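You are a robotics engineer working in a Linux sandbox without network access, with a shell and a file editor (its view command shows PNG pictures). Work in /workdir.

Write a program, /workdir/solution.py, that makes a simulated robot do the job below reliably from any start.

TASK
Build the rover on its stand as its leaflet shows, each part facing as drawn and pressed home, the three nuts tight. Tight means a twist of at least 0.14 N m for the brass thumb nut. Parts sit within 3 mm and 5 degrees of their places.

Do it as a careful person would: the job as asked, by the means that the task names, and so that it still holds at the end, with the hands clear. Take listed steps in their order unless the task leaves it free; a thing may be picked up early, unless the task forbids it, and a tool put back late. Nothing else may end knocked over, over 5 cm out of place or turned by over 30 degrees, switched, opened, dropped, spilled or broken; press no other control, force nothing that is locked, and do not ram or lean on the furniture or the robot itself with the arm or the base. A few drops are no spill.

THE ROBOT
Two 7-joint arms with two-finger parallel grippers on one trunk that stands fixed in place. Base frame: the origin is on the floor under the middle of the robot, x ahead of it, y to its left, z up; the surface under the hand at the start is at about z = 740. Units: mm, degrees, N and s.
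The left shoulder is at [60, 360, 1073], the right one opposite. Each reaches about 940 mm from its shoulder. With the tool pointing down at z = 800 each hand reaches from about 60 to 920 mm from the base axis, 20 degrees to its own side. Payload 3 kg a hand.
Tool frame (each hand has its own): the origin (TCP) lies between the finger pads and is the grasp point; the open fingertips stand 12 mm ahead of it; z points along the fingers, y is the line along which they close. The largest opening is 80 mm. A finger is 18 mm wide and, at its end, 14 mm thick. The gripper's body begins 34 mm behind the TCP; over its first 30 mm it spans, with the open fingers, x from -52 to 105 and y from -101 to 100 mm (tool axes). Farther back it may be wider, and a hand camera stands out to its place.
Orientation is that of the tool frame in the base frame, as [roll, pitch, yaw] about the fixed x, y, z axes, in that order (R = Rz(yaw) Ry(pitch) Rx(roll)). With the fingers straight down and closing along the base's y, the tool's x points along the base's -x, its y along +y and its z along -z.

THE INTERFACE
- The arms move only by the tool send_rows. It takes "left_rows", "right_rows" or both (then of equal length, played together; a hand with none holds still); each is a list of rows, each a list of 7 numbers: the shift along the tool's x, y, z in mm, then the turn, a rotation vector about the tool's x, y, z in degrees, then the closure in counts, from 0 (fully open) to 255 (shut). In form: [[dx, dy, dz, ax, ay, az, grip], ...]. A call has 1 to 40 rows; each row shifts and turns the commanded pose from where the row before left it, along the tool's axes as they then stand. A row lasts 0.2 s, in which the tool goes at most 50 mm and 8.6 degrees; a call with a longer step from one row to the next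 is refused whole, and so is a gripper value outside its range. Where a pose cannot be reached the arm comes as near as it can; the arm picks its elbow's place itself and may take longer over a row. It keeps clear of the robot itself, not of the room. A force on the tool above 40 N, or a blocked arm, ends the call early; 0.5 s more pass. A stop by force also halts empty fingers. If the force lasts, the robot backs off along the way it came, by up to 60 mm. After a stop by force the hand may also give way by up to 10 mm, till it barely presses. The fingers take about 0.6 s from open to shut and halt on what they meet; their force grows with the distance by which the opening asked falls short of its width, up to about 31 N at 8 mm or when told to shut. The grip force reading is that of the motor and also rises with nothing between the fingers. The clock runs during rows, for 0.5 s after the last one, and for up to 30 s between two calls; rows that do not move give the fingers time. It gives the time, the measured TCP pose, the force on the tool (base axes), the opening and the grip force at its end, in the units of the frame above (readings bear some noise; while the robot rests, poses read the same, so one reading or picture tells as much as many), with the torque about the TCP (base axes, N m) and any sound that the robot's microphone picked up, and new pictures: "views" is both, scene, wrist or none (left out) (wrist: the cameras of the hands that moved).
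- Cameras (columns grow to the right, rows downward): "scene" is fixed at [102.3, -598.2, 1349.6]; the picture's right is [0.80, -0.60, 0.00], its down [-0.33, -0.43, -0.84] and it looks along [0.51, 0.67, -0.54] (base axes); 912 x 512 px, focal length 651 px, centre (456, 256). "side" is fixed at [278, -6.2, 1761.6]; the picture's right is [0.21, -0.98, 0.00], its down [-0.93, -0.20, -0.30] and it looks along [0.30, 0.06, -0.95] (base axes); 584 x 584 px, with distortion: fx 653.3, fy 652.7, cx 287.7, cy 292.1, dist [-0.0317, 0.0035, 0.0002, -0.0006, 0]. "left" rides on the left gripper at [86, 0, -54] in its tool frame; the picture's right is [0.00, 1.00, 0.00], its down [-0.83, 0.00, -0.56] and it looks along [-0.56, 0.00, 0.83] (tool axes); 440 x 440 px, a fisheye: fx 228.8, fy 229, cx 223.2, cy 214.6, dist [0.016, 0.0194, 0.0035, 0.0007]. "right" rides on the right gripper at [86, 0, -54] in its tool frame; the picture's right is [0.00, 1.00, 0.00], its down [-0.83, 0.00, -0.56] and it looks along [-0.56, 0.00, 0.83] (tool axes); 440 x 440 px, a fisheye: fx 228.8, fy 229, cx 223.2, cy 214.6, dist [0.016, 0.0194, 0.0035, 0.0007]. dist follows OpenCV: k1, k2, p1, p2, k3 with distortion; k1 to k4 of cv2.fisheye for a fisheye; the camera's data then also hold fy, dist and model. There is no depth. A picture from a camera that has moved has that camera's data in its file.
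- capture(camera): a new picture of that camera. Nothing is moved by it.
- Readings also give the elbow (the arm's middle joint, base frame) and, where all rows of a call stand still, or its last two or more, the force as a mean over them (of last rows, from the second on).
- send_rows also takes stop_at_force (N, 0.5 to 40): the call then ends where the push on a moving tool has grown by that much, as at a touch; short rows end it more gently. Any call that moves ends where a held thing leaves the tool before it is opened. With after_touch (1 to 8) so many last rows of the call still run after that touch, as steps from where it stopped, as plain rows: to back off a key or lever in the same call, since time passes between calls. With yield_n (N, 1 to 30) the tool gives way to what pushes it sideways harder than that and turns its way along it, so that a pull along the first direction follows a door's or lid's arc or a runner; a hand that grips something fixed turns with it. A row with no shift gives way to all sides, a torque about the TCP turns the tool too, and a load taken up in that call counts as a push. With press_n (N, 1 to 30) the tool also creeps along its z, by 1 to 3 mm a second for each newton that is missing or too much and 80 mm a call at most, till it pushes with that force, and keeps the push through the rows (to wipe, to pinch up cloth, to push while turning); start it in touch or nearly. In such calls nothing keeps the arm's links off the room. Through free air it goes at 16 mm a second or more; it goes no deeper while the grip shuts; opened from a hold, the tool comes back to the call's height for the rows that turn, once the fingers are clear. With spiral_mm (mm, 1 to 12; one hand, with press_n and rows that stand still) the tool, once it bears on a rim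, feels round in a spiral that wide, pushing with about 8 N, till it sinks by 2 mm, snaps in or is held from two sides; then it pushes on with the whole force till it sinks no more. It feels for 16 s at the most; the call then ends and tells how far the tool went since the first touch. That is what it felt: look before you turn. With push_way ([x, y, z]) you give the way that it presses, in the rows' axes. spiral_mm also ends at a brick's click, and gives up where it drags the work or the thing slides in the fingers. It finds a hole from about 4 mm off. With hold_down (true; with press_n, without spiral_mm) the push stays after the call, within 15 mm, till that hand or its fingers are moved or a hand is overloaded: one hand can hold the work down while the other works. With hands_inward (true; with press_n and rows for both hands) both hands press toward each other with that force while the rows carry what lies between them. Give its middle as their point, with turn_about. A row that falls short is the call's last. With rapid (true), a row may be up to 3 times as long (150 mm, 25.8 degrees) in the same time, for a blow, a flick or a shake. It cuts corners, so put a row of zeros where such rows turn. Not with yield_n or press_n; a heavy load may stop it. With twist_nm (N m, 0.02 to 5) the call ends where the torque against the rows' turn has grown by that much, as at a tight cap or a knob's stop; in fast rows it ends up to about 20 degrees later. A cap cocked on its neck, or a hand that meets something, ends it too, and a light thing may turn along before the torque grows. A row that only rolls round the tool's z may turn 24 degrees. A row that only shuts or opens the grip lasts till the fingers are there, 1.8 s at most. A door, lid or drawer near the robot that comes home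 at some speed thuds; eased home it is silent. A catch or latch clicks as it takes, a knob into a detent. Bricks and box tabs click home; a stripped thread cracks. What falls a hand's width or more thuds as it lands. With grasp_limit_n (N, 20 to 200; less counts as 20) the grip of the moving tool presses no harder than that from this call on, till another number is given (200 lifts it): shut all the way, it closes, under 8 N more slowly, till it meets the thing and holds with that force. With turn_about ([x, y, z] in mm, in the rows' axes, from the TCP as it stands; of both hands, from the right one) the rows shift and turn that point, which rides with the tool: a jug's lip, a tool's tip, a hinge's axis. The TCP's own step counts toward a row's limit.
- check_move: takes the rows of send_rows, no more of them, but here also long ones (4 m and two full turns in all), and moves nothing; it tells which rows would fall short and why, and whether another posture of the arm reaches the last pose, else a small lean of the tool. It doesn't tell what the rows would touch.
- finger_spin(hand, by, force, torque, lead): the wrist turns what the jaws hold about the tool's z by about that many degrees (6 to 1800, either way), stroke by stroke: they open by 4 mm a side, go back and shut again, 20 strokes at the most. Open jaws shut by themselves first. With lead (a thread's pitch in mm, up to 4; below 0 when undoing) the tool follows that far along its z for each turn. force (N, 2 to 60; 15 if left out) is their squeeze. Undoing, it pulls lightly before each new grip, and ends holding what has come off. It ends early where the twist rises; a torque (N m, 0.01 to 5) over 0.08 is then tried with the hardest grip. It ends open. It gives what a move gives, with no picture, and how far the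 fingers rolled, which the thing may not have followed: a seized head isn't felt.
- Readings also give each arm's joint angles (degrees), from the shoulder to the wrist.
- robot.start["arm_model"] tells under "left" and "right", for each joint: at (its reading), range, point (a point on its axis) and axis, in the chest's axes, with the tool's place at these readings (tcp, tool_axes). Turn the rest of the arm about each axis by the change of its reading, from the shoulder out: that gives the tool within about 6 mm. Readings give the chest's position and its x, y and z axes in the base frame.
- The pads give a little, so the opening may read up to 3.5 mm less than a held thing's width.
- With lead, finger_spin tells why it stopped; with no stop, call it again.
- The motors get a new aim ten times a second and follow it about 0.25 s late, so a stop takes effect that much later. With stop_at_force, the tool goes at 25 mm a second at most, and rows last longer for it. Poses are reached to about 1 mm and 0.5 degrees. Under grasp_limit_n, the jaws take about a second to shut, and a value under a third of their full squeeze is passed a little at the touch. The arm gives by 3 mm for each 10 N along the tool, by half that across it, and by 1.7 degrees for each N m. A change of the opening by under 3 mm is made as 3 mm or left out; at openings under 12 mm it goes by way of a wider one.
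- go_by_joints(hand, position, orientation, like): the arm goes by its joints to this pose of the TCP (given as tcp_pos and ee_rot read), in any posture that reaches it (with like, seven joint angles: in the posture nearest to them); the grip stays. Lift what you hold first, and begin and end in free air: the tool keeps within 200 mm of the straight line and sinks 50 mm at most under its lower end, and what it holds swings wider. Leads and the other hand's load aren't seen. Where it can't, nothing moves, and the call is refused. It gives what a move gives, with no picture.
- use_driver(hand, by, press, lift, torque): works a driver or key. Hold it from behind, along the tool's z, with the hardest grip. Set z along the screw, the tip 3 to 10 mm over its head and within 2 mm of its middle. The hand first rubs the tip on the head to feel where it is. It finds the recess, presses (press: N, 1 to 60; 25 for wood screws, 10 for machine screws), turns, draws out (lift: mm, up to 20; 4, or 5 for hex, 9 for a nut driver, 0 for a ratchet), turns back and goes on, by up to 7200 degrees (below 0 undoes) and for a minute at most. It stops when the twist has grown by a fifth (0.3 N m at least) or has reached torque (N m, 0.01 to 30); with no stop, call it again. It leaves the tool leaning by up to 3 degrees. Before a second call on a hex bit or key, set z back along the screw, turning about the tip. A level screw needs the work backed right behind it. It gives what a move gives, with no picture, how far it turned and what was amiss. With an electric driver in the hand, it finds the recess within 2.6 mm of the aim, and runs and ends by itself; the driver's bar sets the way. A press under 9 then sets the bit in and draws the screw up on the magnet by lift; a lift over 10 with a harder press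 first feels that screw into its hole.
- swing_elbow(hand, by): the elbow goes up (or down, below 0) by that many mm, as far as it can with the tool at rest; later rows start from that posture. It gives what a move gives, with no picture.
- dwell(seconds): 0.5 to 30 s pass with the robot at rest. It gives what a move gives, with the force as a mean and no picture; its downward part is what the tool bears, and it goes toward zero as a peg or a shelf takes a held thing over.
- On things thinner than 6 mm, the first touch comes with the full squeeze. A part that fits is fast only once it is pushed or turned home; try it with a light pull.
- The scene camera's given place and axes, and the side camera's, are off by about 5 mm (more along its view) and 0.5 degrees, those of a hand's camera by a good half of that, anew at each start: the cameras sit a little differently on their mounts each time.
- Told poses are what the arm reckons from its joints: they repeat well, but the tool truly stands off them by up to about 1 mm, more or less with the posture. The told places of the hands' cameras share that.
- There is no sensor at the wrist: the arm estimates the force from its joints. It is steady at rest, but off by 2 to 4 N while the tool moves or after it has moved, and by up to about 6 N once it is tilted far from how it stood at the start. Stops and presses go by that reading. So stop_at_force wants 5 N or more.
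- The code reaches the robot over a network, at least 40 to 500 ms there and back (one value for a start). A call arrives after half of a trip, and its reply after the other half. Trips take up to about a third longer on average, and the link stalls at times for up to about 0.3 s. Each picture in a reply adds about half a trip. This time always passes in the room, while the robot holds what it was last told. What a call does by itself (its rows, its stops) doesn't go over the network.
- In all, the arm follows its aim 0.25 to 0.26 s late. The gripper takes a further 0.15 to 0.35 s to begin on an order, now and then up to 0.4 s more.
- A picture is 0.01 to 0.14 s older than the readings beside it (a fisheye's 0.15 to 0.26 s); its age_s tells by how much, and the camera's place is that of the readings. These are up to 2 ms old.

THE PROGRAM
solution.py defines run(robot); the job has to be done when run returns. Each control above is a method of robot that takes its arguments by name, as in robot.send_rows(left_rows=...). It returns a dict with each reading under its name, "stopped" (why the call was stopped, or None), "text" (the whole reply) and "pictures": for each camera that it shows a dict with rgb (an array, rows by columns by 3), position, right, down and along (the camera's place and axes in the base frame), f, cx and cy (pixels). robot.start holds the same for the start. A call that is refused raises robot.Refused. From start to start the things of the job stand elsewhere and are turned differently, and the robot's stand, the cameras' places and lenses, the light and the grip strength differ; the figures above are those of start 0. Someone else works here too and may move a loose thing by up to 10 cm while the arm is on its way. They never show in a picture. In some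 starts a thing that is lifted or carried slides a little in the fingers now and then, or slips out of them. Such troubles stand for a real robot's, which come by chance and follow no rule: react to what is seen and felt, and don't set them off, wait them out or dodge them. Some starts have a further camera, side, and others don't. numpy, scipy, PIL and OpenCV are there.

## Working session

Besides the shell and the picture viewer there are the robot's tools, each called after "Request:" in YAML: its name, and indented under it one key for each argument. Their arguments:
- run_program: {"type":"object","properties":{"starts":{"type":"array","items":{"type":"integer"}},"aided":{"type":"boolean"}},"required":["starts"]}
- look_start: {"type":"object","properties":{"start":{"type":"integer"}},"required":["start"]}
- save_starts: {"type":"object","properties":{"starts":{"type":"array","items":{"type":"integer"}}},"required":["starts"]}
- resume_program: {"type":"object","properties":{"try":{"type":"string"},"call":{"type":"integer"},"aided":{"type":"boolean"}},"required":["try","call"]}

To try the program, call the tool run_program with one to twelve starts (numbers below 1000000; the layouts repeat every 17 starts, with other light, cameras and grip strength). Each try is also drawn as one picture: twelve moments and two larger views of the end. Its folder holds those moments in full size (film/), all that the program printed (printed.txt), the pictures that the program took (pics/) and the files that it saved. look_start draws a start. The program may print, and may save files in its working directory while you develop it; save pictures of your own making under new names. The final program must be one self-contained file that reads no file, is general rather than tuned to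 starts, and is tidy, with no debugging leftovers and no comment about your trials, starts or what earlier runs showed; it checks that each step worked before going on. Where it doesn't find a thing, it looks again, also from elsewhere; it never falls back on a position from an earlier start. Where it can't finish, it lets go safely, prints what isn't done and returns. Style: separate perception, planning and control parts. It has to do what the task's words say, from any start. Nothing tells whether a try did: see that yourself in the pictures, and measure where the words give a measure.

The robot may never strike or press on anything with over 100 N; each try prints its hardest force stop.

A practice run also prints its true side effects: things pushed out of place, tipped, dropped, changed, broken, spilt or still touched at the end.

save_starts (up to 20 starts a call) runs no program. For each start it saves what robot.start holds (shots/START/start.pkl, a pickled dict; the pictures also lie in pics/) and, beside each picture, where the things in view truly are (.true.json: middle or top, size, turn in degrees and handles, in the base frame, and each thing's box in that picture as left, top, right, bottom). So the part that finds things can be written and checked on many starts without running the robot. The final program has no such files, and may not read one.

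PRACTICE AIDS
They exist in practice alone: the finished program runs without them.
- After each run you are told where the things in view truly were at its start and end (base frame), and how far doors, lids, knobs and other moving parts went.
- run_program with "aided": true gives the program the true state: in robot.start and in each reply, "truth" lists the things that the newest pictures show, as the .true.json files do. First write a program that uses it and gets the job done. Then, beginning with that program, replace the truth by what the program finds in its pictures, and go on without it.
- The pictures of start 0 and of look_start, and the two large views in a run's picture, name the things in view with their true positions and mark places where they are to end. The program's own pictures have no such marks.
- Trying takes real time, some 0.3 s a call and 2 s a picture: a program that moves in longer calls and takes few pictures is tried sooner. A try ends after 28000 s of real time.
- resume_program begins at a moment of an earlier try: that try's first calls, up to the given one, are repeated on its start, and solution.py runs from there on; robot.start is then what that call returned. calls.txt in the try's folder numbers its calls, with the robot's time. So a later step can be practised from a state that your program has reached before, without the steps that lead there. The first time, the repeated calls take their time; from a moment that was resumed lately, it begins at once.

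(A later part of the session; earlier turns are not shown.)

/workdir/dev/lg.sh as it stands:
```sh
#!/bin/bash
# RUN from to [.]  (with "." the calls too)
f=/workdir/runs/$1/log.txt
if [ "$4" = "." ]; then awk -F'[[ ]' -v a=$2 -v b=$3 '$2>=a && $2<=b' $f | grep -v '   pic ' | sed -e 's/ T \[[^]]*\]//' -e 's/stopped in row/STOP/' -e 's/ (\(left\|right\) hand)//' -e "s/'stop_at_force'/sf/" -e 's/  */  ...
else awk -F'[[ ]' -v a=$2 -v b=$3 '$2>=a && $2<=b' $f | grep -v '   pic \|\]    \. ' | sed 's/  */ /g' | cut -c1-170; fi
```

Request:
run_program:
  starts: [155,156,157,158,159,160,161,162,163,164,165,166]

```text
start 155: the program ran to its end; ended at 1825 s after 1229 calls; force stops 0; side effects: none; picture: runs/016_start155/film.png
truly, at the start (base frame, mm): controller deck middle [844.0, 175.0, 750.0], turned 173.0 degrees; spacer sleeve middle [799.0, 83.0, 754.0], turned 175.0 degrees; spacer sleeve middle [641.0, -123.0, 754.0], turned -46.0 degrees; spacer sleeve middle [805.0, -231.0, 754.0], turned -3.0 degrees; yellow gear motor middle [607.0, 165.0, 751.0], turned -86.0 degrees; rover wheel middle [706.0, 145.0, 771.0], turned 0.0 degrees; battery middle [678.0, 252.0, 747.0], turned -101.0 degrees; blue gear motor middle [784.0, -126.0, 751.0], turned 72.0 degrees; rover wheel middle [706.0, -185.0, 771.0], turned -180.0 degrees; battery middle [583.0, 258.0, 747.0], turned -110.0 degrees; brass thumb nut middle [605.0, -235.0, 748.0], turned -30.0 degrees; brass thumb nut middle [615.0, 24.0, 748.0], turned 51.0 degrees; brass thumb nut middle [691.0, 79.0, 748.0], turned -8.0 degrees; driver module middle [870.0, -122.0, 750.0], turned 104.0 degrees; radio module middle [704.0, -132.0, 760.0], turned -137.0 degrees; range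 sensor middle [829.0, -300.0, 754.0], turned -139.0 degrees
truly, at the end (base frame, mm): controller deck middle [796.0, -18.0, 812.0], turned -89.0 degrees; spacer sleeve middle [755.0, 25.0, 791.0], turned 150.0 degrees; spacer sleeve middle [838.0, -15.0, 788.0], turned 60.0 degrees; spacer sleeve middle [757.0, -57.0, 785.0], turned 53.0 degrees; yellow gear motor middle [823.0, 23.0, 788.0], turned -89.0 degrees; rover wheel middle [843.0, 48.0, 789.0], turned -169.0 degrees; battery middle [740.0, -16.0, 782.0], turned -89.0 degrees; blue gear motor middle [825.0, -53.0, 782.0], turned -89.0 degrees; rover wheel middle [845.0, -78.0, 780.0], turned 24.0 degrees; battery middle [772.0, -16.0, 782.0], turned -89.0 degrees; brass thumb nut middle [838.0, -17.0, 812.0], turned -173.0 degrees; brass thumb nut middle [755.0, 23.0, 815.0], turned 21.0 degrees; brass thumb nut middle [757.0, -59.0, 809.0], turned -25.0 degrees; driver module middle [807.0, 15.0, 818.0], turned -89.0 degrees; radio module middle [808.0, -51.0, 822.0], turned -89.0 degrees; range sensor middle [750.0, -19.0, 819.0], turned -89.0 degrees
setback [1184] left wheel the part isn't seen in its place
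Not sure of the left wheel: the part isn't seen in its place.

start 156: the program ran to its end; ended at 1440 s after 979 calls; force stops 0; side effects: none; picture: runs/016_start156/film.png
truly, at the start (base frame, mm): controller deck middle [766.0, 197.0, 750.0], turned 109.0 degrees; spacer sleeve middle [539.0, -133.0, 754.0], turned -3.0 degrees; spacer sleeve middle [594.0, -91.0, 754.0], turned -38.0 degrees; spacer sleeve middle [723.0, -154.0, 754.0], turned 165.0 degrees; yellow gear motor middle [637.0, 233.0, 751.0], turned -78.0 degrees; rover wheel middle [656.0, 95.0, 771.0], turned 0.0 degrees; battery middle [664.0, 155.0, 747.0], turned -73.0 degrees; blue gear motor middle [575.0, -12.0, 751.0], turned -152.0 degrees; rover wheel middle [656.0, -235.0, 771.0], turned -180.0 degrees; battery middle [551.0, 195.0, 747.0], turned -97.0 degrees; brass thumb nut middle [556.0, 79.0, 748.0], turned 156.0 degrees; brass thumb nut middle [524.0, -192.0, 748.0], turned -92.0 degrees; brass thumb nut middle [678.0, -330.0, 748.0], turned -107.0 degrees; driver module middle [768.0, -202.0, 750.0], turned 128.0 degrees; radio module middle [799.0, -326.0, 760.0], turned 70.0 degrees; range sensor middle [769.0, 77.0, 754.0], turned -89.0 degrees
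truly, at the end (base frame, mm): controller deck middle [746.0, -69.0, 808.0], turned -90.0 degrees; spacer sleeve middle [788.0, -69.0, 784.0], turned 129.0 degrees; spacer sleeve middle [706.0, -28.0, 784.0], turned -64.0 degrees; spacer sleeve middle [707.0, -110.0, 784.0], turned 161.0 degrees; yellow gear motor middle [774.0, -31.0, 781.0], turned -90.0 degrees; rover wheel middle [794.0, -6.0, 781.0], turned -180.0 degrees; battery middle [690.0, -70.0, 779.0], turned -90.0 degrees; blue gear motor middle [775.0, -107.0, 781.0], turned -90.0 degrees; rover wheel middle [795.0, -132.0, 781.0], turned 180.0 degrees; battery middle [722.0, -69.0, 779.0], turned -90.0 degrees; brass thumb nut middle [788.0, -69.0, 809.0], turned 158.0 degrees; brass thumb nut middle [707.0, -110.0, 809.0], turned -37.0 degrees; brass thumb nut middle [706.0, -29.0, 809.0], turned -83.0 degrees; driver module middle [758.0, -36.0, 812.0], turned -90.0 degrees; radio module middle [759.0, -102.0, 821.0], turned -89.0 degrees; range sensor middle [701.0, -69.0, 816.0], turned -89.0 degrees
setback [97] rear battery the part slipped out of the fingers

start 157: the program ran to its end; ended at 1405 s after 888 calls; force stops 0; side effects: none; picture: runs/016_start157/film.png
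truly, at the start (base frame, mm): controller deck middle [746.0, 104.0, 750.0], turned -93.0 degrees; spacer sleeve middle [559.0, -194.0, 754.0], turned 42.0 degrees; spacer sleeve middle [758.0, 4.0, 754.0], turned -19.0 degrees; spacer sleeve middle [600.0, -226.0, 754.0], turned 104.0 degrees; yellow gear motor middle [621.0, 144.0, 751.0], turned -86.0 degrees; rover wheel middle [606.0, 45.0, 771.0], turned 0.0 degrees; battery middle [534.0, 177.0, 747.0], turned -106.0 degrees; blue gear motor middle [764.0, -275.0, 751.0], turned -132.0 degrees; rover wheel middle [606.0, -285.0, 771.0], turned -180.0 degrees; battery middle [472.0, 27.0, 747.0], turned -118.0 degrees; brass thumb nut middle [661.0, -231.0, 748.0], turned -120.0 degrees; brass thumb nut middle [563.0, -367.0, 748.0], turned 174.0 degrees; brass thumb nut middle [540.0, -68.0, 748.0], turned 34.0 degrees; driver module middle [771.0, -378.0, 750.0], turned -169.0 degrees; radio module middle [493.0, -312.0, 760.0], turned -162.0 degrees; range sensor middle [536.0, -232.0, 754.0], turned 11.0 degrees
truly, at the end (base frame, mm): controller deck middle [696.0, -119.0, 808.0], turned -89.0 degrees; spacer sleeve middle [738.0, -119.0, 784.0], turned 22.0 degrees; spacer sleeve middle [657.0, -161.0, 784.0], turned 41.0 degrees; spacer sleeve middle [655.0, -79.0, 784.0], turned 139.0 degrees; yellow gear motor middle [724.0, -81.0, 781.0], turned -90.0 degrees; rover wheel middle [744.0, -56.0, 781.0], turned 1.0 degrees; battery middle [672.0, -120.0, 779.0], turned -89.0 degrees; blue gear motor middle [724.0, -157.0, 781.0], turned -89.0 degrees; rover wheel middle [745.0, -182.0, 781.0], turned 1.0 degrees; battery middle [640.0, -120.0, 779.0], turned -89.0 degrees; brass thumb nut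 middle [656.0, -79.0, 809.0], turned -130.0 degrees; brass thumb nut middle [656.0, -161.0, 809.0], turned -100.0 degrees; brass thumb nut middle [738.0, -119.0, 809.0], turned 46.0 degrees; driver module middle [707.0, -86.0, 812.0], turned -89.0 degrees; radio module middle [708.0, -152.0, 821.0], turned -89.0 degrees; range sensor middle [650.0, -120.0, 816.0], turned -89.0 degrees
setback [455] left nut the part isn't between the fingers
setback [459] left nut the part isn't where it was

start 158: the program ran to its end; ended at 1587 s after 983 calls; force stops 0; side effects: none; picture: runs/016_start158/film.png
truly, at the start (base frame, mm): controller deck middle [790.0, 195.0, 750.0], turned 132.0 degrees; spacer sleeve middle [793.0, -157.0, 754.0], turned 127.0 degrees; spacer sleeve middle [554.0, -69.0, 754.0], turned -155.0 degrees; spacer sleeve middle [634.0, 36.0, 754.0], turned 171.0 degrees; yellow gear motor middle [695.0, 34.0, 751.0], turned -108.0 degrees; rover wheel middle [656.0, 95.0, 771.0], turned 0.0 degrees; battery middle [607.0, 177.0, 747.0], turned -117.0 degrees; blue gear motor middle [822.0, -338.0, 751.0], turned -80.0 degrees; rover wheel middle [656.0, -235.0, 771.0], turned -180.0 degrees; battery middle [532.0, 172.0, 747.0], turned -109.0 degrees; brass thumb nut middle [590.0, -240.0, 748.0], turned 28.0 degrees; brass thumb nut middle [546.0, 63.0, 748.0], turned 73.0 degrees; brass thumb nut middle [500.0, -122.0, 748.0], turned -57.0 degrees; driver module middle [631.0, -173.0, 750.0], turned 106.0 degrees; radio module middle [654.0, -334.0, 760.0], turned -20.0 degrees; range sensor middle [848.0, 24.0, 754.0], turned 108.0 degrees
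truly, at the end (base frame, mm): controller deck middle [746.0, -69.0, 808.0], turned -90.0 degrees; spacer sleeve middle [707.0, -110.0, 784.0], turned 103.0 degrees; spacer sleeve middle [706.0, -29.0, 784.0], turned 179.0 degrees; spacer sleeve middle [788.0, -69.0, 784.0], turned 145.0 degrees; yellow gear motor middle [774.0, -31.0, 781.0], turned -90.0 degrees; rover wheel middle [794.0, -6.0, 781.0], turned -180.0 degrees; battery middle [690.0, -70.0, 779.0], turned -90.0 degrees; blue gear motor middle [774.0, -107.0, 781.0], turned -90.0 degrees; rover wheel middle [794.0, -132.0, 781.0], turned -180.0 degrees; battery middle [722.0, -69.0, 779.0], turned -90.0 degrees; brass thumb nut middle [706.0, -110.0, 809.0], turned 70.0 degrees; brass thumb nut middle [788.0, -69.0, 809.0], turned 82.0 degrees; brass thumb nut middle [706.0, -28.0, 809.0], turned -124.0 degrees; driver module middle [758.0, -36.0, 812.0], turned -89.0 degrees; radio module middle [758.0, -102.0, 821.0], turned -89.0 degrees; range sensor middle [701.0, -69.0, 816.0], turned -89.0 degrees
setback [353] rear nut the part isn't between the fingers
setback [357] rear nut the part isn't where it was

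start 159: the program ran to its end; ended at 1560 s after 948 calls; force stops 0; side effects: none; picture: runs/016_start159/film.png
truly, at the start (base frame, mm): controller deck middle [741.0, 200.0, 750.0], turned -140.0 degrees; spacer sleeve middle [536.0, -215.0, 754.0], turned 58.0 degrees; spacer sleeve middle [800.0, 18.0, 754.0], turned -117.0 degrees; spacer sleeve middle [609.0, -167.0, 754.0], turned 175.0 degrees; yellow gear motor middle [598.0, 244.0, 751.0], turned 167.0 degrees; rover wheel middle [606.0, 95.0, 771.0], turned 0.0 degrees; battery middle [525.0, 77.0, 747.0], turned -114.0 degrees; blue gear motor middle [485.0, -283.0, 751.0], turned -24.0 degrees; rover wheel middle [606.0, -235.0, 771.0], turned -180.0 degrees; battery middle [542.0, 232.0, 747.0], turned -116.0 degrees; brass thumb nut middle [463.0, 7.0, 748.0], turned -112.0 degrees; brass thumb nut middle [725.0, -262.0, 748.0], turned 8.0 degrees; brass thumb nut middle [903.0, -361.0, 748.0], turned -57.0 degrees; driver module middle [693.0, -198.0, 750.0], turned 85.0 degrees; radio module middle [715.0, -360.0, 760.0], turned -152.0 degrees; range sensor middle [683.0, 57.0, 754.0], turned 128.0 degrees
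truly, at the end (base frame, mm): controller deck middle [696.0, -70.0, 808.0], turned -90.0 degrees; spacer sleeve middle [656.0, -29.0, 784.0], turned 128.0 degrees; spacer sleeve middle [657.0, -111.0, 784.0], turned -130.0 degrees; spacer sleeve middle [739.0, -70.0, 784.0], turned -178.0 degrees; yellow gear motor middle [724.0, -32.0, 781.0], turned -89.0 degrees; rover wheel middle [744.0, -6.0, 781.0], turned -180.0 degrees; battery middle [640.0, -70.0, 779.0], turned -90.0 degrees; blue gear motor middle [724.0, -108.0, 781.0], turned -90.0 degrees; rover wheel middle [744.0, -133.0, 781.0], turned 180.0 degrees; battery middle [672.0, -70.0, 780.0], turned -90.0 degrees; brass thumb nut middle [656.0, -29.0, 809.0], turned -169.0 degrees; brass thumb nut middle [738.0, -70.0, 809.0], turned -14.0 degrees; brass thumb nut middle [656.0, -111.0, 809.0], turned 40.0 degrees; driver module middle [709.0, -37.0, 812.0], turned -90.0 degrees; radio module middle [709.0, -103.0, 821.0], turned -90.0 degrees; range sensor middle [651.0, -70.0, 816.0], turned -91.0 degrees

start 160: the program ran to its end; ended at 1803 s after 1199 calls; force stops 0; side effects: none; picture: runs/016_start160/film.png
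truly, at the start (base frame, mm): controller deck middle [799.0, 139.0, 750.0], turned 176.0 degrees; spacer sleeve middle [573.0, -308.0, 754.0], turned -154.0 degrees; spacer sleeve middle [661.0, 246.0, 754.0], turned 59.0 degrees; spacer sleeve middle [818.0, -250.0, 754.0], turned 103.0 degrees; yellow gear motor middle [595.0, 237.0, 751.0], turned 102.0 degrees; rover wheel middle [656.0, 95.0, 771.0], turned 0.0 degrees; battery middle [594.0, 103.0, 747.0], turned -106.0 degrees; blue gear motor middle [548.0, -222.0, 751.0], turned -89.0 degrees; rover wheel middle [656.0, -235.0, 771.0], turned -180.0 degrees; battery middle [527.0, 54.0, 747.0], turned -116.0 degrees; brass thumb nut middle [639.0, -367.0, 748.0], turned 134.0 degrees; brass thumb nut middle [855.0, -216.0, 748.0], turned -12.0 degrees; brass thumb nut middle [743.0, -240.0, 748.0], turned 11.0 degrees; driver module middle [860.0, -157.0, 750.0], turned 156.0 degrees; radio module middle [907.0, -328.0, 760.0], turned -83.0 degrees; range sensor middle [620.0, -181.0, 754.0], turned 16.0 degrees
truly, at the end (base frame, mm): controller deck middle [746.0, -69.0, 808.0], turned -90.0 degrees; spacer sleeve middle [706.0, -111.0, 784.0], turned -168.0 degrees; spacer sleeve middle [705.0, -29.0, 784.0], turned 37.0 degrees; spacer sleeve middle [788.0, -68.0, 784.0], turned 124.0 degrees; yellow gear motor middle [774.0, -31.0, 781.0], turned -89.0 degrees; rover wheel middle [793.0, -6.0, 781.0], turned -179.0 degrees; battery middle [722.0, -70.0, 779.0], turned -89.0 degrees; blue gear motor middle [775.0, -107.0, 781.0], turned -89.0 degrees; rover wheel middle [795.0, -132.0, 781.0], turned -179.0 degrees; battery middle [690.0, -70.0, 779.0], turned -90.0 degrees; brass thumb nut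 middle [706.0, -29.0, 809.0], turned -155.0 degrees; brass thumb nut middle [707.0, -111.0, 809.0], turned 63.0 degrees; brass thumb nut middle [788.0, -69.0, 809.0], turned 13.0 degrees; driver module middle [758.0, -36.0, 812.0], turned -90.0 degrees; radio module middle [758.0, -102.0, 821.0], turned -89.0 degrees; range sensor middle [701.0, -69.0, 816.0], turned -89.0 degrees
setback [59]  the part slipped out of the fingers
setback [279] yellow motor the part slipped out of the fingers
setback [503] right sleeve the part slipped out of the fingers
setback [1132] left wheel the part has moved

start 161: the program ran to its end; ended at 1602 s after 1095 calls; force stops 1, the hardest at 40 N; side effects: none; picture: runs/016_start161/film.png
truly, at the start (base frame, mm): controller deck middle [720.0, 247.0, 750.0], turned 91.0 degrees; spacer sleeve middle [788.0, -67.0, 754.0], turned 44.0 degrees; spacer sleeve middle [500.0, 322.0, 754.0], turned 6.0 degrees; spacer sleeve middle [617.0, 141.0, 754.0], turned -35.0 degrees; yellow gear motor middle [760.0, 132.0, 751.0], turned -47.0 degrees; rover wheel middle [606.0, 195.0, 771.0], turned 0.0 degrees; battery middle [541.0, 301.0, 747.0], turned -113.0 degrees; blue gear motor middle [508.0, -47.0, 751.0], turned -156.0 degrees; rover wheel middle [606.0, -135.0, 771.0], turned -180.0 degrees; battery middle [501.0, 173.0, 747.0], turned -99.0 degrees; brass thumb nut middle [584.0, -212.0, 748.0], turned -29.0 degrees; brass thumb nut middle [525.0, -210.0, 748.0], turned 6.0 degrees; brass thumb nut middle [793.0, -249.0, 748.0], turned -159.0 degrees; driver module middle [497.0, 50.0, 750.0], turned 89.0 degrees; radio module middle [713.0, -163.0, 760.0], turned -112.0 degrees; range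 sensor middle [872.0, -250.0, 754.0], turned 41.0 degrees
truly, at the end (base frame, mm): controller deck middle [696.0, 31.0, 808.0], turned -90.0 degrees; spacer sleeve middle [656.0, 72.0, 784.0], turned 143.0 degrees; spacer sleeve middle [656.0, -10.0, 784.0], turned -69.0 degrees; spacer sleeve middle [738.0, 31.0, 784.0], turned -53.0 degrees; yellow gear motor middle [724.0, 69.0, 781.0], turned -89.0 degrees; rover wheel middle [743.0, 94.0, 781.0], turned -179.0 degrees; battery middle [640.0, 30.0, 779.0], turned -90.0 degrees; blue gear motor middle [724.0, -7.0, 781.0], turned -90.0 degrees; rover wheel middle [744.0, -32.0, 781.0], turned 1.0 degrees; battery middle [672.0, 31.0, 779.0], turned -90.0 degrees; brass thumb nut middle [738.0, 31.0, 809.0], turned -48.0 degrees; brass thumb nut middle [656.0, -11.0, 809.0], turned 60.0 degrees; brass thumb nut middle [655.0, 71.0, 809.0], turned -113.0 degrees; driver module middle [708.0, 64.0, 812.0], turned -90.0 degrees; radio module middle [708.0, -2.0, 821.0], turned -89.0 degrees; range sensor middle [651.0, 31.0, 816.0], turned -89.0 degrees
setback [129] bumper the part slipped out of the fingers
setback [730] right nut the part slipped out of the fingers

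start 162: the program ran to its end; ended at 2121 s after 1443 calls; force stops 0; side effects: none; picture: runs/016_start162/film.png
truly, at the start (base frame, mm): controller deck middle [825.0, 314.0, 750.0], turned 91.0 degrees; spacer sleeve middle [653.0, -211.0, 754.0], turned 83.0 degrees; spacer sleeve middle [736.0, 334.0, 754.0], turned -98.0 degrees; spacer sleeve middle [599.0, -74.0, 754.0], turned -107.0 degrees; yellow gear motor middle [828.0, 180.0, 751.0], turned 12.0 degrees; rover wheel middle [706.0, 195.0, 771.0], turned 0.0 degrees; battery middle [634.0, 281.0, 747.0], turned -103.0 degrees; blue gear motor middle [566.0, 134.0, 751.0], turned 161.0 degrees; rover wheel middle [706.0, -135.0, 771.0], turned -180.0 degrees; battery middle [585.0, 249.0, 747.0], turned -85.0 degrees; brass thumb nut middle [739.0, 126.0, 748.0], turned -150.0 degrees; brass thumb nut middle [630.0, -149.0, 748.0], turned 150.0 degrees; brass thumb nut middle [607.0, 25.0, 748.0], turned -137.0 degrees; driver module middle [879.0, 192.0, 750.0], turned -162.0 degrees; radio module middle [644.0, -79.0, 760.0], turned -45.0 degrees; range sensor middle [712.0, -63.0, 754.0], turned -113.0 degrees
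truly, at the end (base frame, mm): controller deck middle [611.0, 110.0, 750.0], turned 0.0 degrees; spacer sleeve middle [756.0, -10.0, 784.0], turned 135.0 degrees; spacer sleeve middle [838.0, 30.0, 784.0], turned 106.0 degrees; spacer sleeve middle [756.0, 71.0, 784.0], turned -141.0 degrees; yellow gear motor middle [824.0, 68.0, 781.0], turned -90.0 degrees; rover wheel middle [706.0, 195.0, 771.0], turned 0.0 degrees; battery middle [740.0, 30.0, 780.0], turned -90.0 degrees; blue gear motor middle [824.0, -8.0, 781.0], turned -90.0 degrees; rover wheel middle [706.0, -135.0, 771.0], turned -180.0 degrees; battery middle [772.0, 30.0, 779.0], turned -90.0 degrees; brass thumb nut middle [739.0, 126.0, 748.0], turned -150.0 degrees; brass thumb nut middle [630.0, -149.0, 748.0], turned 150.0 degrees; brass thumb nut middle [607.0, 25.0, 748.0], turned -137.0 degrees; driver module middle [879.0, 192.0, 750.0], turned -162.0 degrees; radio module middle [644.0, -79.0, 760.0], turned -45.0 degrees; range sensor middle [712.0, -63.0, 754.0], turned -113.0 degrees
setback [127] bumper the part slipped out of the fingers
setback [185] yellow motor the part slipped out of the fingers
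setback [543] deck the part isn't found
setback [612] deck the part isn't found
setback [677] deck the part isn't found
setback [739] deck the part isn't found
setback [801] deck the part isn't found
setback [867] deck the part isn't found
setback [932] deck the part isn't found
setback [1002] deck the part isn't found
setback [1069] deck the part isn't found
setback [1133] deck the part isn't found
setback [1195] deck the part isn't found
setback [1257] deck the part isn't found
setback [1315] deck the part isn't found
setback [1375] deck the part isn't found
setback [1441] deck the part isn't found
Not done: deck, rear nut, left nut, right nut, sensor, driver module, radio module, left wheel, right wheel (the part isn't found).

start 163: the program ran to its end; ended at 1609 s after 1050 calls; force stops 0; side effects: none; picture: runs/016_start163/film.png
truly, at the start (base frame, mm): controller deck middle [775.0, 157.0, 750.0], turned -67.0 degrees; spacer sleeve middle [595.0, -119.0, 754.0], turned -53.0 degrees; spacer sleeve middle [518.0, -203.0, 754.0], turned 86.0 degrees; spacer sleeve middle [644.0, -270.0, 754.0], turned 118.0 degrees; yellow gear motor middle [552.0, 149.0, 751.0], turned 178.0 degrees; rover wheel middle [656.0, 145.0, 771.0], turned 0.0 degrees; battery middle [630.0, 202.0, 747.0], turned -87.0 degrees; blue gear motor middle [729.0, -130.0, 751.0], turned -99.0 degrees; rover wheel middle [656.0, -185.0, 771.0], turned -180.0 degrees; battery middle [592.0, 275.0, 747.0], turned -104.0 degrees; brass thumb nut middle [517.0, 25.0, 748.0], turned -144.0 degrees; brass thumb nut middle [500.0, -50.0, 748.0], turned 61.0 degrees; brass thumb nut middle [549.0, -59.0, 748.0], turned 89.0 degrees; driver module middle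 [647.0, 88.0, 750.0], turned 85.0 degrees; radio module middle [736.0, -248.0, 760.0], turned 146.0 degrees; range sensor middle [824.0, -247.0, 754.0], turned -16.0 degrees
truly, at the end (base frame, mm): controller deck middle [746.0, -19.0, 808.0], turned -90.0 degrees; spacer sleeve middle [705.0, 21.0, 784.0], turned -76.0 degrees; spacer sleeve middle [706.0, -60.0, 784.0], turned 5.0 degrees; spacer sleeve middle [788.0, -19.0, 784.0], turned 78.0 degrees; yellow gear motor middle [774.0, 19.0, 781.0], turned -89.0 degrees; rover wheel middle [794.0, 44.0, 781.0], turned 1.0 degrees; battery middle [690.0, -20.0, 779.0], turned -90.0 degrees; blue gear motor middle [774.0, -57.0, 781.0], turned -90.0 degrees; rover wheel middle [794.0, -82.0, 781.0], turned 179.0 degrees; battery middle [722.0, -20.0, 779.0], turned -90.0 degrees; brass thumb nut middle [788.0, -19.0, 809.0], turned 107.0 degrees; brass thumb nut middle [706.0, -61.0, 809.0], turned -6.0 degrees; brass thumb nut middle [706.0, 21.0, 809.0], turned 59.0 degrees; driver module middle [758.0, 14.0, 812.0], turned -89.0 degrees; radio module middle [758.0, -52.0, 821.0], turned -90.0 degrees; range sensor middle [700.0, -19.0, 816.0], turned -90.0 degrees
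setback [199] yellow motor the part isn't where it was

start 164: the program ran to its end; ended at 1398 s after 895 calls; force stops 0; side effects: none; picture: runs/016_start164/film.png
truly, at the start (base frame, mm): controller deck middle [749.0, 146.0, 750.0], turned 0.0 degrees; spacer sleeve middle [517.0, 177.0, 754.0], turned 7.0 degrees; spacer sleeve middle [461.0, 96.0, 754.0], turned -178.0 degrees; spacer sleeve middle [511.0, -294.0, 754.0], turned 7.0 degrees; yellow gear motor middle [643.0, 197.0, 751.0], turned -135.0 degrees; rover wheel middle [606.0, 95.0, 771.0], turned 0.0 degrees; battery middle [520.0, 57.0, 747.0], turned -122.0 degrees; blue gear motor middle [552.0, -374.0, 751.0], turned -13.0 degrees; rover wheel middle [606.0, -235.0, 771.0], turned -180.0 degrees; battery middle [467.0, 203.0, 747.0], turned -73.0 degrees; brass thumb nut middle [543.0, -122.0, 748.0], turned -100.0 degrees; brass thumb nut middle [628.0, -171.0, 748.0], turned -58.0 degrees; brass thumb nut middle [688.0, -220.0, 748.0], turned -72.0 degrees; driver module middle [519.0, -10.0, 750.0], turned 43.0 degrees; radio module middle [529.0, -221.0, 760.0], turned -148.0 degrees; range sensor middle [631.0, -326.0, 754.0], turned -116.0 degrees
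truly, at the end (base frame, mm): controller deck middle [696.0, -69.0, 808.0], turned -90.0 degrees; spacer sleeve middle [656.0, -28.0, 784.0], turned -55.0 degrees; spacer sleeve middle [738.0, -69.0, 784.0], turned 90.0 degrees; spacer sleeve middle [656.0, -110.0, 784.0], turned -77.0 degrees; yellow gear motor middle [724.0, -31.0, 781.0], turned -90.0 degrees; rover wheel middle [744.0, -6.0, 781.0], turned 1.0 degrees; battery middle [640.0, -70.0, 779.0], turned -90.0 degrees; blue gear motor middle [724.0, -107.0, 781.0], turned -90.0 degrees; rover wheel middle [744.0, -132.0, 781.0], turned 0.0 degrees; battery middle [672.0, -69.0, 779.0], turned -90.0 degrees; brass thumb nut middle [656.0, -29.0, 809.0], turned -173.0 degrees; brass thumb nut middle [656.0, -111.0, 809.0], turned -8.0 degrees; brass thumb nut middle [738.0, -69.0, 809.0], turned -97.0 degrees; driver module middle [708.0, -36.0, 812.0], turned -90.0 degrees; radio module middle [708.0, -102.0, 821.0], turned -89.0 degrees; range sensor middle [650.0, -69.0, 816.0], turned -90.0 degrees

start 165: the program ran to its end; ended at 1974 s after 1132 calls; force stops 0; side effects: none; picture: runs/016_start165/film.png
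truly, at the start (base frame, mm): controller deck middle [829.0, 130.0, 750.0], turned -81.0 degrees; spacer sleeve middle [562.0, -247.0, 754.0], turned 166.0 degrees; spacer sleeve middle [749.0, -164.0, 754.0], turned -21.0 degrees; spacer sleeve middle [583.0, -11.0, 754.0], turned -109.0 degrees; yellow gear motor middle [629.0, -98.0, 751.0], turned -176.0 degrees; rover wheel middle [706.0, 95.0, 771.0], turned 0.0 degrees; battery middle [572.0, 102.0, 747.0], turned -57.0 degrees; blue gear motor middle [793.0, -348.0, 751.0], turned -164.0 degrees; rover wheel middle [706.0, -235.0, 771.0], turned -180.0 degrees; battery middle [682.0, 235.0, 747.0], turned -106.0 degrees; brass thumb nut middle [612.0, -275.0, 748.0], turned 110.0 degrees; brass thumb nut middle [628.0, 103.0, 748.0], turned 83.0 degrees; brass thumb nut middle [890.0, -276.0, 748.0], turned 136.0 degrees; driver module middle [766.0, -276.0, 750.0], turned -128.0 degrees; radio module middle [798.0, -192.0, 760.0], turned -111.0 degrees; range sensor middle [851.0, -180.0, 754.0], turned -81.0 degrees
truly, at the end (base frame, mm): controller deck middle [796.0, -69.0, 808.0], turned -89.0 degrees; spacer sleeve middle [756.0, -110.0, 784.0], turned 94.0 degrees; spacer sleeve middle [756.0, -28.0, 784.0], turned 39.0 degrees; spacer sleeve middle [838.0, -69.0, 784.0], turned 18.0 degrees; yellow gear motor middle [824.0, -31.0, 781.0], turned -90.0 degrees; rover wheel middle [844.0, -6.0, 781.0], turned -180.0 degrees; battery middle [740.0, -70.0, 779.0], turned -90.0 degrees; blue gear motor middle [825.0, -107.0, 781.0], turned -89.0 degrees; rover wheel middle [845.0, -132.0, 781.0], turned 1.0 degrees; battery middle [772.0, -70.0, 779.0], turned -90.0 degrees; brass thumb nut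 middle [838.0, -69.0, 809.0], turned 55.0 degrees; brass thumb nut middle [756.0, -29.0, 809.0], turned 138.0 degrees; brass thumb nut middle [757.0, -111.0, 809.0], turned -114.0 degrees; driver module middle [808.0, -36.0, 812.0], turned -90.0 degrees; radio module middle [808.0, -102.0, 821.0], turned -90.0 degrees; range sensor middle [751.0, -69.0, 816.0], turned -90.0 degrees
setback [160] rear battery the part isn't where it was

start 166: the program ran to its end; ended at 1450 s after 945 calls; force stops 0; side effects: none; picture: runs/016_start166/film.png
truly, at the start (base frame, mm): controller deck middle [722.0, 299.0, 750.0], turned -37.0 degrees; spacer sleeve middle [591.0, -221.0, 754.0], turned -106.0 degrees; spacer sleeve middle [789.0, 9.0, 754.0], turned 161.0 degrees; spacer sleeve middle [500.0, -71.0, 754.0], turned 106.0 degrees; yellow gear motor middle [691.0, 149.0, 751.0], turned 109.0 degrees; rover wheel middle [606.0, 195.0, 771.0], turned 0.0 degrees; battery middle [540.0, 153.0, 747.0], turned -84.0 degrees; blue gear motor middle [458.0, 60.0, 751.0], turned -21.0 degrees; rover wheel middle [606.0, -135.0, 771.0], turned -180.0 degrees; battery middle [509.0, 225.0, 747.0], turned -65.0 degrees; brass thumb nut middle [731.0, -126.0, 748.0], turned 90.0 degrees; brass thumb nut middle [673.0, -219.0, 748.0], turned 46.0 degrees; brass thumb nut middle [665.0, -171.0, 748.0], turned -91.0 degrees; driver module middle [801.0, -77.0, 750.0], turned 100.0 degrees; radio module middle [828.0, -254.0, 760.0], turned -40.0 degrees; range sensor middle [764.0, -178.0, 754.0], turned -17.0 degrees
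truly, at the end (base frame, mm): controller deck middle [696.0, 31.0, 808.0], turned -90.0 degrees; spacer sleeve middle [656.0, 71.0, 784.0], turned -54.0 degrees; spacer sleeve middle [657.0, -11.0, 784.0], turned -95.0 degrees; spacer sleeve middle [738.0, 31.0, 784.0], turned 123.0 degrees; yellow gear motor middle [724.0, 69.0, 781.0], turned -89.0 degrees; rover wheel middle [743.0, 94.0, 781.0], turned -179.0 degrees; battery middle [640.0, 30.0, 779.0], turned -89.0 degrees; blue gear motor middle [725.0, -7.0, 781.0], turned -89.0 degrees; rover wheel middle [745.0, -32.0, 781.0], turned 180.0 degrees; battery middle [672.0, 30.0, 779.0], turned -90.0 degrees; brass thumb nut middle [738.0, 31.0, 809.0], turned 109.0 degrees; brass thumb nut middle [656.0, 71.0, 809.0], turned 57.0 degrees; brass thumb nut middle [657.0, -11.0, 809.0], turned -8.0 degrees; driver module middle [708.0, 64.0, 812.0], turned -89.0 degrees; radio module middle [709.0, -2.0, 821.0], turned -90.0 degrees; range sensor middle [651.0, 31.0, 816.0], turned -90.0 degrees
```

```bash
cd /workdir; dev/lg.sh 016_start155 1135 1229 . 175
```

```text
[1135 t=1705] . r n=1 [808.3 -54.1 878.3] yaw=-90 err=1.0/0.1 w=37.9 F [-1.1 0.4 -1.5] q [ 0 66 37 54 -19 61 -66] 
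[1136 t=1705] seat radio module 0.89 [ 0.1 -0. 0.6] rover [ 0.2 0.2 0.1 0.1 -0.1 0.1]
[1136 t=1705] DONE radio module True
[1136 t=1705] ===== left wheel
[1137 t=1711] . r n=16 [ 431.3 -599.4 1029.1] yaw=155 err=1.7/0.3 w=37.9 F [-1. -0.1 -1.2] q [-52 -16 19 142 7 53 -13] 
[1138 t=1712] . r n=1 [ 429.8 -600.2 1029.2] yaw=155 err=0.9/0.3 w=37.9 F [-1. 0.1 -0.6] q [-52 -16 19 142 7 53 -13] 
[1138 t=1712] take wheel [705.5 145.9 771. ] left cost 3.8 tilt -18 rough False width 55.6 pick 0.1 open 72 place 2.2 [587. 36. 31. -98.] [682. 22. 23. -90.]
[1139 t=1716] . l n=15 [704.1 153.4 834.5] yaw=90 err=3.5/0.7 w=71.7 F [-2.3 2.2 -0.5] q [ 0 40 17 101 10 38 -86] 
[1140 t=1716] . l n=1 [703.9 153.7 834.1] yaw=90 err=4.0/0.5 w=71.7 F [-1.8 3.2 0. ] q [ 0 40 17 101 10 37 -86] 
[1141 t=1717] . l n=2 [703.9 153.8 834.2] yaw=90 err=3.9/0.5 w=71.7 F [-1.7 3.2 -0.1] q [ 0 40 17 101 10 37 -86] 
[1142 t=1718] . l n=2 [705.4 153.4 837.8] yaw=90 err=0.3/0.2 w=71.7 F [-1.3 3.5 -1.3] q [ -1 40 18 101 11 37 -86] 
[1143 t=1719] . l n=1 [705.4 153.5 837.9] yaw=90 err=0.5/0.2 w=71.7 F [-1.3 3.5 -1.3] q [ -1 40 18 101 11 37 -86] 
[1144 t=1719] confirm wheel 0.92 [0.3 0.9 0.2]
[1145 t=1720] . l n=3 [705.2 152.3 819.4] yaw=90 err=0.3/0.3 w=71.7 F [-1.5 2. -0.2] q [ 0 42 18 100 11 36 -86] 
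[1146 t=1723] . l n=9 {sf: 7} [705.2 152. 777.4] yaw=90 err=0.3/0.2 w=71.7 F [-1.1 2.7 0.3] q [ 0 47 17 99 10 32 -87] 
[1147 t=1724] . l n=1 [705.2 152. 777.7] yaw=90 err=0.1/0.3 w=71.7 F [-1.2 2.7 0.3] q [ 0 47 17 99 10 32 -87] 
[1148 t=1724] confirm wheel 0.86 [-0.2 2. 0.3]
[1149 t=1726] . l n=2 [705.3 152.1 777.6] yaw=90 err=0.1/0.2 w=54.9 F [-1.3 2.4 0.3] q [ 0 47 17 99 10 32 -87] 
[1150 t=1726] . l n=1 [705.3 152.1 777.6] yaw=90 err=0.1/0.2 w=54.9 F [-1.3 2.3 0.3] q [ 0 47 17 99 10 32 -87] 
[1152 t=1728] . l n=3 [704.9 152. 812. ] yaw=90 err=0.7/0.2 w=54.9 F [-1.3 2.7 -1.5] q [ -1 43 18 100 10 35 -86] 
[1153 t=1728] . l n=1 [704.5 152. 832.1] yaw=90 err=0.8/0.2 w=54.9 F [-2.1 3.5 -0.4] q [ -1 40 18 101 10 36 -86] 
[1154 t=1731] . l n=4 [841.9 70. 833.7] yaw=86 err=1.4/0.2 w=54.9 F [-2.5 4.3 -2.2] q [ 11 60 12 71 2 22 -81] 
[1155 t=1732] . l n=2 [841.7 70.1 788.4] yaw=86 err=1.1/0.2 w=54.9 F [-1.5 4.3 -1.3] q [ 11 66 12 68 2 20 -82] 
[1156 t=1733] . l n=1 [841.7 70.2 788.3] yaw=86 err=0.9/0.2 w=54.9 F [-1.5 4.2 -1.4] q [ 11 66 12 68 2 20 -82] 
[1157 t=1733] slide [0. 0. 0.] score 0.62915164 width 54.90 54.90
[1158 t=1735] . l n=1 [841.7 70.2 788.3] yaw=86 err=0.9/0.2 w=54.9 F [-1.6 4.1 -1.3] q [ 11 66 12 68 2 20 -82] 
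[1159 t=1736] . l n=2 {sf: 7} [841.5 64.9 788.1] yaw=86 err=0.8/0.2 w=54.9 F [-2.5 5.2 -0.8] q [ 12 66 12 67 2 20 -81] 
[1160 t=1737] . l n=2 [841.5 64.9 788. ] yaw=86 err=0.7/0.2 w=54.9 F [-2.4 5.2 -0.9] q [ 12 66 12 67 2 20 -81] 
[1161 t=1738] . l n=2 [841.7 66.1 787.7] yaw=86 err=0.7/0.2 w=54.9 F [-2.5 5.2 -0.5] q [ 12 66 12 67 2 20 -82] 
[1162 t=1739] . l n=2 [841.2 65. 787.2] yaw=86 err=0.6/0.4 w=54.9 F [-0.1 2.7 -0.7] q [ 12 66 12 67 2 20 -81] 
[1163 t=1741] . l n=6 {sf: 7} [841.3 50.8 786.9] yaw=86 err=3.0/0.3 w=54.9 F [-1.6 5.6 -1.3] q [ 13 68 12 64 2 21 -80] STOP 6: touch
[1164 t=1742] . l n=1 {sf: 7} [841.3 50.6 787.2] yaw=86 err=2.7/0.4 w=54.9 F [-1.5 9.7 -1.8] q [ 14 68 12 64 2 21 -80] 
[1164 t=1742] felt left wheel 0.13
[1165 t=1743] . l n=3 [842.3 50. 787.3] yaw=86 err=7.3/0.3 w=54.9 F [-1.6 18. -1.2] q [ 14 68 11 64 1 21 -79] 
[1166 t=1744] . l n=3 [842.3 49.1 787.3] yaw=86 err=10.7/0.4 w=54.9 F [-6.3 23.7 -1.1] q [ 14 68 11 64 1 21 -79] heard: snap
[1167 t=1745] . l n=4 [842.1 49.3 787.2] yaw=86 err=0.3/0.4 w=54.9 F [-0.3 5.8 -2.6] q [ 14 68 12 64 1 21 -80] 
[1167 t=1745] pressed left wheel -1.17 True
[1168 t=1747] . l n=2 [842.1 49.1 787.7] yaw=86 err=0.5/0.3 w=57.9 F [-2.4 3.5 0.4] q [ 14 68 11 64 1 21 -79] 
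[1169 t=1748] . l n=5 [842.3 49.2 847.9] yaw=86 err=0.7/0.3 w=57.9 F [-2.3 3. -1.4] q [ 13 60 12 69 1 24 -78] 
[1170 t=1749] . l n=1 [842.3 49.3 847.7] yaw=86 err=0.5/0.3 w=57.9 F [-2.6 3. -1.3] q [ 13 60 12 69 1 24 -78] 
[1171 t=1749] seat left wheel 0.66 [2.3 0.9 4.4] rover [-1.5 -2.4 1.4 -0. 0.1 -0.2]
[1172 t=1751] . l n=1 [841.6 49.3 867.2] yaw=86 err=0.8/0.3 w=57.9 F [-2.3 3.2 -0.8] q [ 13 58 12 70 1 25 -78] 
[1173 t=1753] . l n=10 [824.6 50.9 891.6] yaw=158 err=0.4/0.4 w=57.9 F [-1.7 2.8 -0.7] q [ 29 54 -10 70 12 36 -6] 
[1174 t=1754] . l n=1 [824.7 51. 891.6] yaw=158 err=0.3/0.2 w=57.9 F [-1.7 2.7 -0.6] q [ 29 54 -10 70 12 36 -6] 
[1175 t=1755] . l n=1 [824.6 51. 891.6] yaw=158 err=0.4/0.2 w=57.9 F [-1.7 2.7 -0.7] q [ 29 54 -10 70 12 36 -6] 
[1176 t=1755] seat left wheel 0.97 [0.8 3. 4.8] rover [-0.1 -2.9 0.6 0.3 0. -1.3]
[1177 t=1758] . l n=8 [810.8 12. 883.8] yaw=101 err=0.3/0.3 w=57.9 F [-1.9 1.8 1. ] q [ 32 59 -9 59 -10 48 -45] 
[1178 t=1758] . l n=1 [810.8 12. 883.8] yaw=101 err=0.3/0.3 w=57.9 F [-2. 1.7 1.5] q [ 32 59 -9 59 -10 48 -45] 
[1179 t=1759] . l n=1 [810.8 12. 883.8] yaw=101 err=0.3/0.3 w=57.9 F [-2. 1.7 1.6] q [ 32 59 -9 59 -10 48 -45] 
[1180 t=1759] seat left wheel 0.97 [1.9 3.1 3.1] rover [-0.5 -4. 0.7 0.3 0. -1. ]
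[1181 t=1764] . l n=15 [841.5 88.4 883.4] yaw=-145 err=0.7/0.1 w=57.9 F [-2.4 3.1 -0.8] q [ 23 59 -10 59 29 50 37] 
[1182 t=1764] . l n=1 [841.6 88.5 883.5] yaw=-145 err=0.6/0.2 w=57.9 F [-2.4 3.6 -1.1] q [ 23 59 -10 59 29 50 37] 
[1183 t=1765] . l n=1 [841.6 88.5 883.5] yaw=-145 err=0.6/0.2 w=57.9 F [-2.4 3.5 -1.1] q [ 23 59 -10 59 29 50 37] 
[1184 t=1765] seat left wheel 0.83 [1.4 3.4 2.3] rover [ 0.1 -3.4 0.4 0.4 -0. -0.8]
[1184 t=1765] SETBACK the part isn't seen in its place
[1184 t=1765] DONE left wheel True
[1184 t=1765] ===== right wheel
[1185 t=1770] . l n=16 [ 428.2 599.1 1029.6] yaw=-155 err=2.0/0.2 w=57.9 F [-1.2 0.9 0.3] q [ 4 -19 -36 142 -13 55 2] 
[1186 t=1771] . l n=1 [ 428.7 599.1 1029.7] yaw=-155 err=1.6/0.2 w=57.9 F [-1.6 0.7 0.7] q [ 4 -19 -36 142 -13 55 2] 
[1187 t=1772] . l n=2 [ 428.6 599.1 1029.6] yaw=-155 err=1.7/0.2 w=57.9 F [-1.6 0.7 0.7] q [ 4 -19 -36 142 -13 55 2] 
[1188 t=1773] . l n=2 [ 430.6 599.9 1030.4] yaw=-155 err=0.8/0.2 w=57.9 F [-2.1 -0.1 -0.1] q [ 4 -19 -36 141 -13 55 2] 
[1189 t=1774] . l n=0 {'joints': 1} [ 430.4 599.6 1030.1] yaw=-155 err=0.0/0.0 w=57.9 F [-1.8 1.4 0.8] q [-16 -16 -17 142 -6 54 -4] 
[1189 t=1774] take wheel [ 705.8 -184.4 771. ] right cost 3.6 tilt -24 rough False width 55.6 pick 0.1 open 72 place 1.0 [ 581. 39. 40. -110.] [694. 41. 31. -97.]
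[1190 t=1778] . r n=15 [ 705.7 -192.3 840.2] yaw=-90 err=1.2/0.2 w=71.9 F [-1.5 -0.5 -0.9] q [-23 45 37 104 -2 36 -84] 
[1191 t=1778] . r n=1 [ 705.6 -192.1 840.2] yaw=-90 err=1.4/0.3 w=71.9 F [-1.6 -0.3 -0.5] q [-23 45 37 104 -2 36 -84] 
[1192 t=1779] . r n=2 [ 705.6 -192.3 840.3] yaw=-90 err=1.3/0.3 w=71.9 F [-1.6 -0.4 -0.5] q [-23 45 37 104 -2 36 -84] 
[1193 t=1780] . r n=1 [ 705.6 -192.3 840.3] yaw=-90 err=1.3/0.3 w=71.9 F [-1.6 -0.4 -0.4] q [-23 45 37 104 -2 36 -84] 
[1194 t=1780] confirm wheel 0.82 [0.2 0.6 0.2]
[1195 t=1782] . r n=3 [ 707. -191.9 822.2] yaw=-90 err=1.3/0.3 w=71.9 F [-0.9 -0.8 1.5] q [-22 47 36 103 -2 35 -84] 
[1196 t=1784] . r n=9 {sf: 7} [ 706.8 -191.9 780.4] yaw=-90 err=1.3/0.3 w=71.9 F [-0.3 0.8 0.2] q [-21 52 34 101 -4 32 -85] 
[1197 t=1785] . r n=1 [ 706.7 -191.9 780.5] yaw=-90 err=1.3/0.3 w=71.9 F [-0.3 0.7 0.2] q [-21 52 34 101 -4 32 -85] 
[1198 t=1785] confirm wheel 0.83 [-0.1 2.5 0.3]
[1199 t=1787] . r n=2 [ 706.7 -192. 780.9] yaw=-89 err=1.5/0.4 w=54.8 F [-1.6 0.7 3.1] q [-21 52 34 101 -4 32 -85] 
[1200 t=1788] . r n=1 [ 706.7 -192. 780.8] yaw=-89 err=1.5/0.4 w=54.8 F [-1.7 0.7 3.1] q [-21 52 34 101 -4 32 -85] 
[1202 t=1789] . r n=3 [ 706.7 -192.1 814.5] yaw=-89 err=0.9/0.4 w=54.8 F [ 0.7 -0.1 0.3] q [-22 48 36 102 -3 34 -84] 
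[1203 t=1790] . r n=1 [ 706.7 -192.3 836.3] yaw=-89 err=0.7/0.3 w=54.8 F [ 0. 0.9 -1.1] q [-23 45 37 103 -2 36 -84] 
[1204 t=1791] . r n=4 [ 842.4 -110. 836.7] yaw=-87 err=0.7/0.4 w=54.8 F [0.1 0.4 0.6] q [ -4 65 31 64 -8 39 -81] 
[1205 t=1792] . r n=2 [ 842.9 -109.2 792.4] yaw=-87 err=1.6/0.4 w=54.8 F [-0.4 0.2 0.7] q [ -3 71 30 61 -8 37 -82] 
[1206 t=1793] . r n=2 [ 842.7 -108.7 791.9] yaw=-87 err=1.5/0.3 w=54.8 F [-1.2 0.8 0.7] q [ -3 71 30 61 -8 37 -82] 
[1207 t=1794] . r n=2 [ 841.7 -109.9 791.3] yaw=-88 err=0.4/0.2 w=54.8 F [-0.8 0.9 0.8] q [ -3 70 30 62 -8 36 -82] 
[1208 t=1795] . r n=1 [ 841.7 -109.8 791.2] yaw=-88 err=0.3/0.2 w=54.8 F [-0.9 0.8 0.9] q [ -3 70 30 62 -8 36 -82] 
[1209 t=1795] slide [0. 0. 0.] score 0.65050274 width 54.80 54.80
[1210 t=1797] . r n=1 [ 841.7 -109.8 791.2] yaw=-88 err=0.3/0.3 w=54.8 F [-0.9 0.8 0.9] q [ -3 70 30 62 -8 36 -82] 
[1211 t=1798] . r n=2 {sf: 7} [ 841.9 -105.2 791.5] yaw=-88 err=0.5/0.3 w=54.8 F [0. 0.3 0.5] q [ -3 71 30 61 -8 37 -82] 
[1212 t=1798] . r n=2 [ 841.8 -105.1 791.3] yaw=-88 err=0.4/0.2 w=54.8 F [0. 0.2 0.4] q [ -3 71 30 61 -8 37 -82] 
[1213 t=1800] . r n=2 [ 841.8 -105.1 791.4] yaw=-88 err=0.5/0.3 w=54.8 F [0. 0.2 0.4] q [ -3 71 30 61 -8 37 -82] 
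[1214 t=1800] . r n=2 [ 842.5 -104.1 791.1] yaw=-87 err=0.8/0.5 w=54.8 F [ 0.1 -0.1 0.1] q [ -2 71 30 60 -8 38 -82] 
[1215 t=1802] . r n=6 {sf: 7} [842.5 -97.2 790.8] yaw=-87 err=9.7/0.4 w=54.8 F [-0.9 0.6 -1.1] q [ -1 72 30 59 -8 38 -81] STOP 5: touch
[1216 t=1803] . r n=4 {sf: 7} [842.1 -96.7 790.4] yaw=-87 err=9.2/0.3 w=54.8 F [ 1.2 -1. -2.4] q [ -1 72 30 59 -8 38 -81] STOP 4: touch
[1216 t=1803] felt right wheel 6.90
[1217 t=1808] . r n=3 {'press_n': 14, 'spiral_mm': 3.5} [843.8 -87.7 789.9] yaw=-86 err=9.2/1.5 w=54.8 F [-0.5 -3.4 -1.5] q [ 0 74 30 55 -8 40 -82] STOP 3: it sank and bears a
[1217 t=1808] spiral right wheel -2.20 lateral [ 1.4 2.2 -1.3] False
[1218 t=1809] . r n=3 [843.9 -86.4 789.7] yaw=-86 err=3.9/0.2 w=54.8 F [-3.5 -9.7 -0.9] q [ 0 74 30 55 -8 41 -82] 
[1219 t=1810] . r n=3 [844.2 -85.7 789.9] yaw=-86 err=8.3/0.4 w=54.8 F [ -4.6 -17.5 -1. ] q [ 0 74 30 54 -8 41 -82] 
[1220 t=1812] . r n=3 [843.9 -84.6 790.4] yaw=-86 err=10.9/0.5 w=54.8 F [ -6.8 -21.5 0.8] q [ 1 74 30 54 -9 41 -82] heard: snap
[1221 t=1813] . r n=4 [843.8 -84.6 790.5] yaw=-86 err=0.2/0.1 w=54.8 F [-3.1 -4.4 -0.1] q [ 0 74 30 55 -8 41 -82] 
[1221 t=1813] pressed right wheel -5.32 True
[1222 t=1815] . r n=2 [843.7 -84.5 790.8] yaw=-86 err=0.5/0.3 w=57.8 F [-0.3 -0.1 0.1] q [ 0 74 30 55 -8 41 -82] 
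[1223 t=1817] . r n=5 [843.4 -83.6 849.9] yaw=-86 err=1.2/0.2 w=57.8 F [ 0.6 -0.2 -0.2] q [ -2 66 31 60 -8 43 -80] 
[1224 t=1817] . r n=1 [843.5 -83.3 850. ] yaw=-86 err=1.4/0.3 w=57.8 F [ 0.1 -0.4 0.1] q [ -1 67 31 60 -8 43 -80] 
[1225 t=1817] seat right wheel 0.62 [ 0. -1.8 0.4] rover [-0.3 2.3 1.3 0.2 0. 0.2]
[1225 t=1817] DONE right wheel True
[1226 t=1822] . r n=16 [ 429.6 -598.7 1030.2] yaw=155 err=1.4/0.4 w=57.8 F [-0.3 1. -0.1] q [-41 -16 8 142 3 53 -10] 
[1227 t=1823] . r n=1 [ 429.5 -598.8 1030.4] yaw=155 err=1.4/0.3 w=57.8 F [-0.4 0.4 0.2] q [-41 -16 8 142 3 53 -10] 
[1228 t=1824] . r n=2 [ 429.6 -598.7 1030.4] yaw=155 err=1.4/0.3 w=57.8 F [-0.4 0.4 0.1] q [-41 -16 8 142 3 53 -10] 
[1229 t=1824] . r n=2 [ 430.4 -600.5 1030.2] yaw=155 err=0.7/0.2 w=57.8 F [-0.6 0. 0.3] q [-41 -16 8 142 3 54 -10] 
```

```bash
cd /workdir && dev/lg.sh 016_start162 400 560 | head -60; grep -n "above 40\|over 40\|40 N" runs/016_start161/log.txt | cut -c1-250; wc -l /tmp/rand1.txt; grep -c " ok" /tmp/rand1.txt; grep FAIL /tmp/rand1.txt | cut -c1-200
```

```text
[406 t=581] search deck 0 0 5 0.34 [622.8 105.3 756.7] up [-0.0, -0.0, -1.0]
[406 t=581] search deck 0 5 5 0.32 [616.9 94. 749.4] up [-0.06, 0.0, -1.0]
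[406 t=581] discover deck 0.34 [622.8 105.3 756.7] up [-0.0, -0.0, -1.0] yaw -29.73 fallen True
[460 t=648] search deck 0 0 1 0.79 [609.5 108.1 743.7] up [0.0, 0.0, 1.0]
[460 t=648] search deck 0 5 1 0.76 [609.7 108. 745.5] up [0.0, 0.01, 1.0]
[477 t=678] search deck 0 0 5 0.38 [609.6 128.2 756.7] up [0.0, -0.0, -1.0]
[477 t=678] search deck 0 5 5 0.35 [609.7 128.7 754.1] up [0.05, -0.01, -1.0]
[477 t=678] discover deck 0.38 [609.6 128.2 756.7] up [0.0, -0.0, -1.0] yaw 89.98 fallen True
[528 t=746] search deck 0 0 1 0.77 [609.6 108.4 743.7] up [0.0, 0.0, 1.0]
[528 t=746] search deck 0 5 1 0.73 [609.7 108.2 745.5] up [0.0, 0.01, 1.0]
[543 t=770] search deck 0 0 5 0.43 [610.6 100. 756.7] up [-0.0, -0.0, -1.0]
[543 t=770] search deck 0 5 5 0.40 [611. 100.6 752.8] up [-0.01, -0.04, -1.0]
[543 t=770] discover deck 0.43 [610.6 100. 756.7] up [-0.0, -0.0, -1.0] yaw 89.84 fallen True
[543 t=770] SETBACK the part isn't found
1240:[1018 t=1496]    . r n=5 {'stop_at_force': 7} [714.9  -3.3 824. ] yaw=-1 err=10.7/0.3 w=20.8 F [-0.1  1.1  2.2] T [0.28, 0.17, -0.1] q [   4   60   37   72  -38   59 -134] stopped in row 3 (right hand): the force on the tool passed its limit at 
23 /tmp/rand1.txt
5
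```

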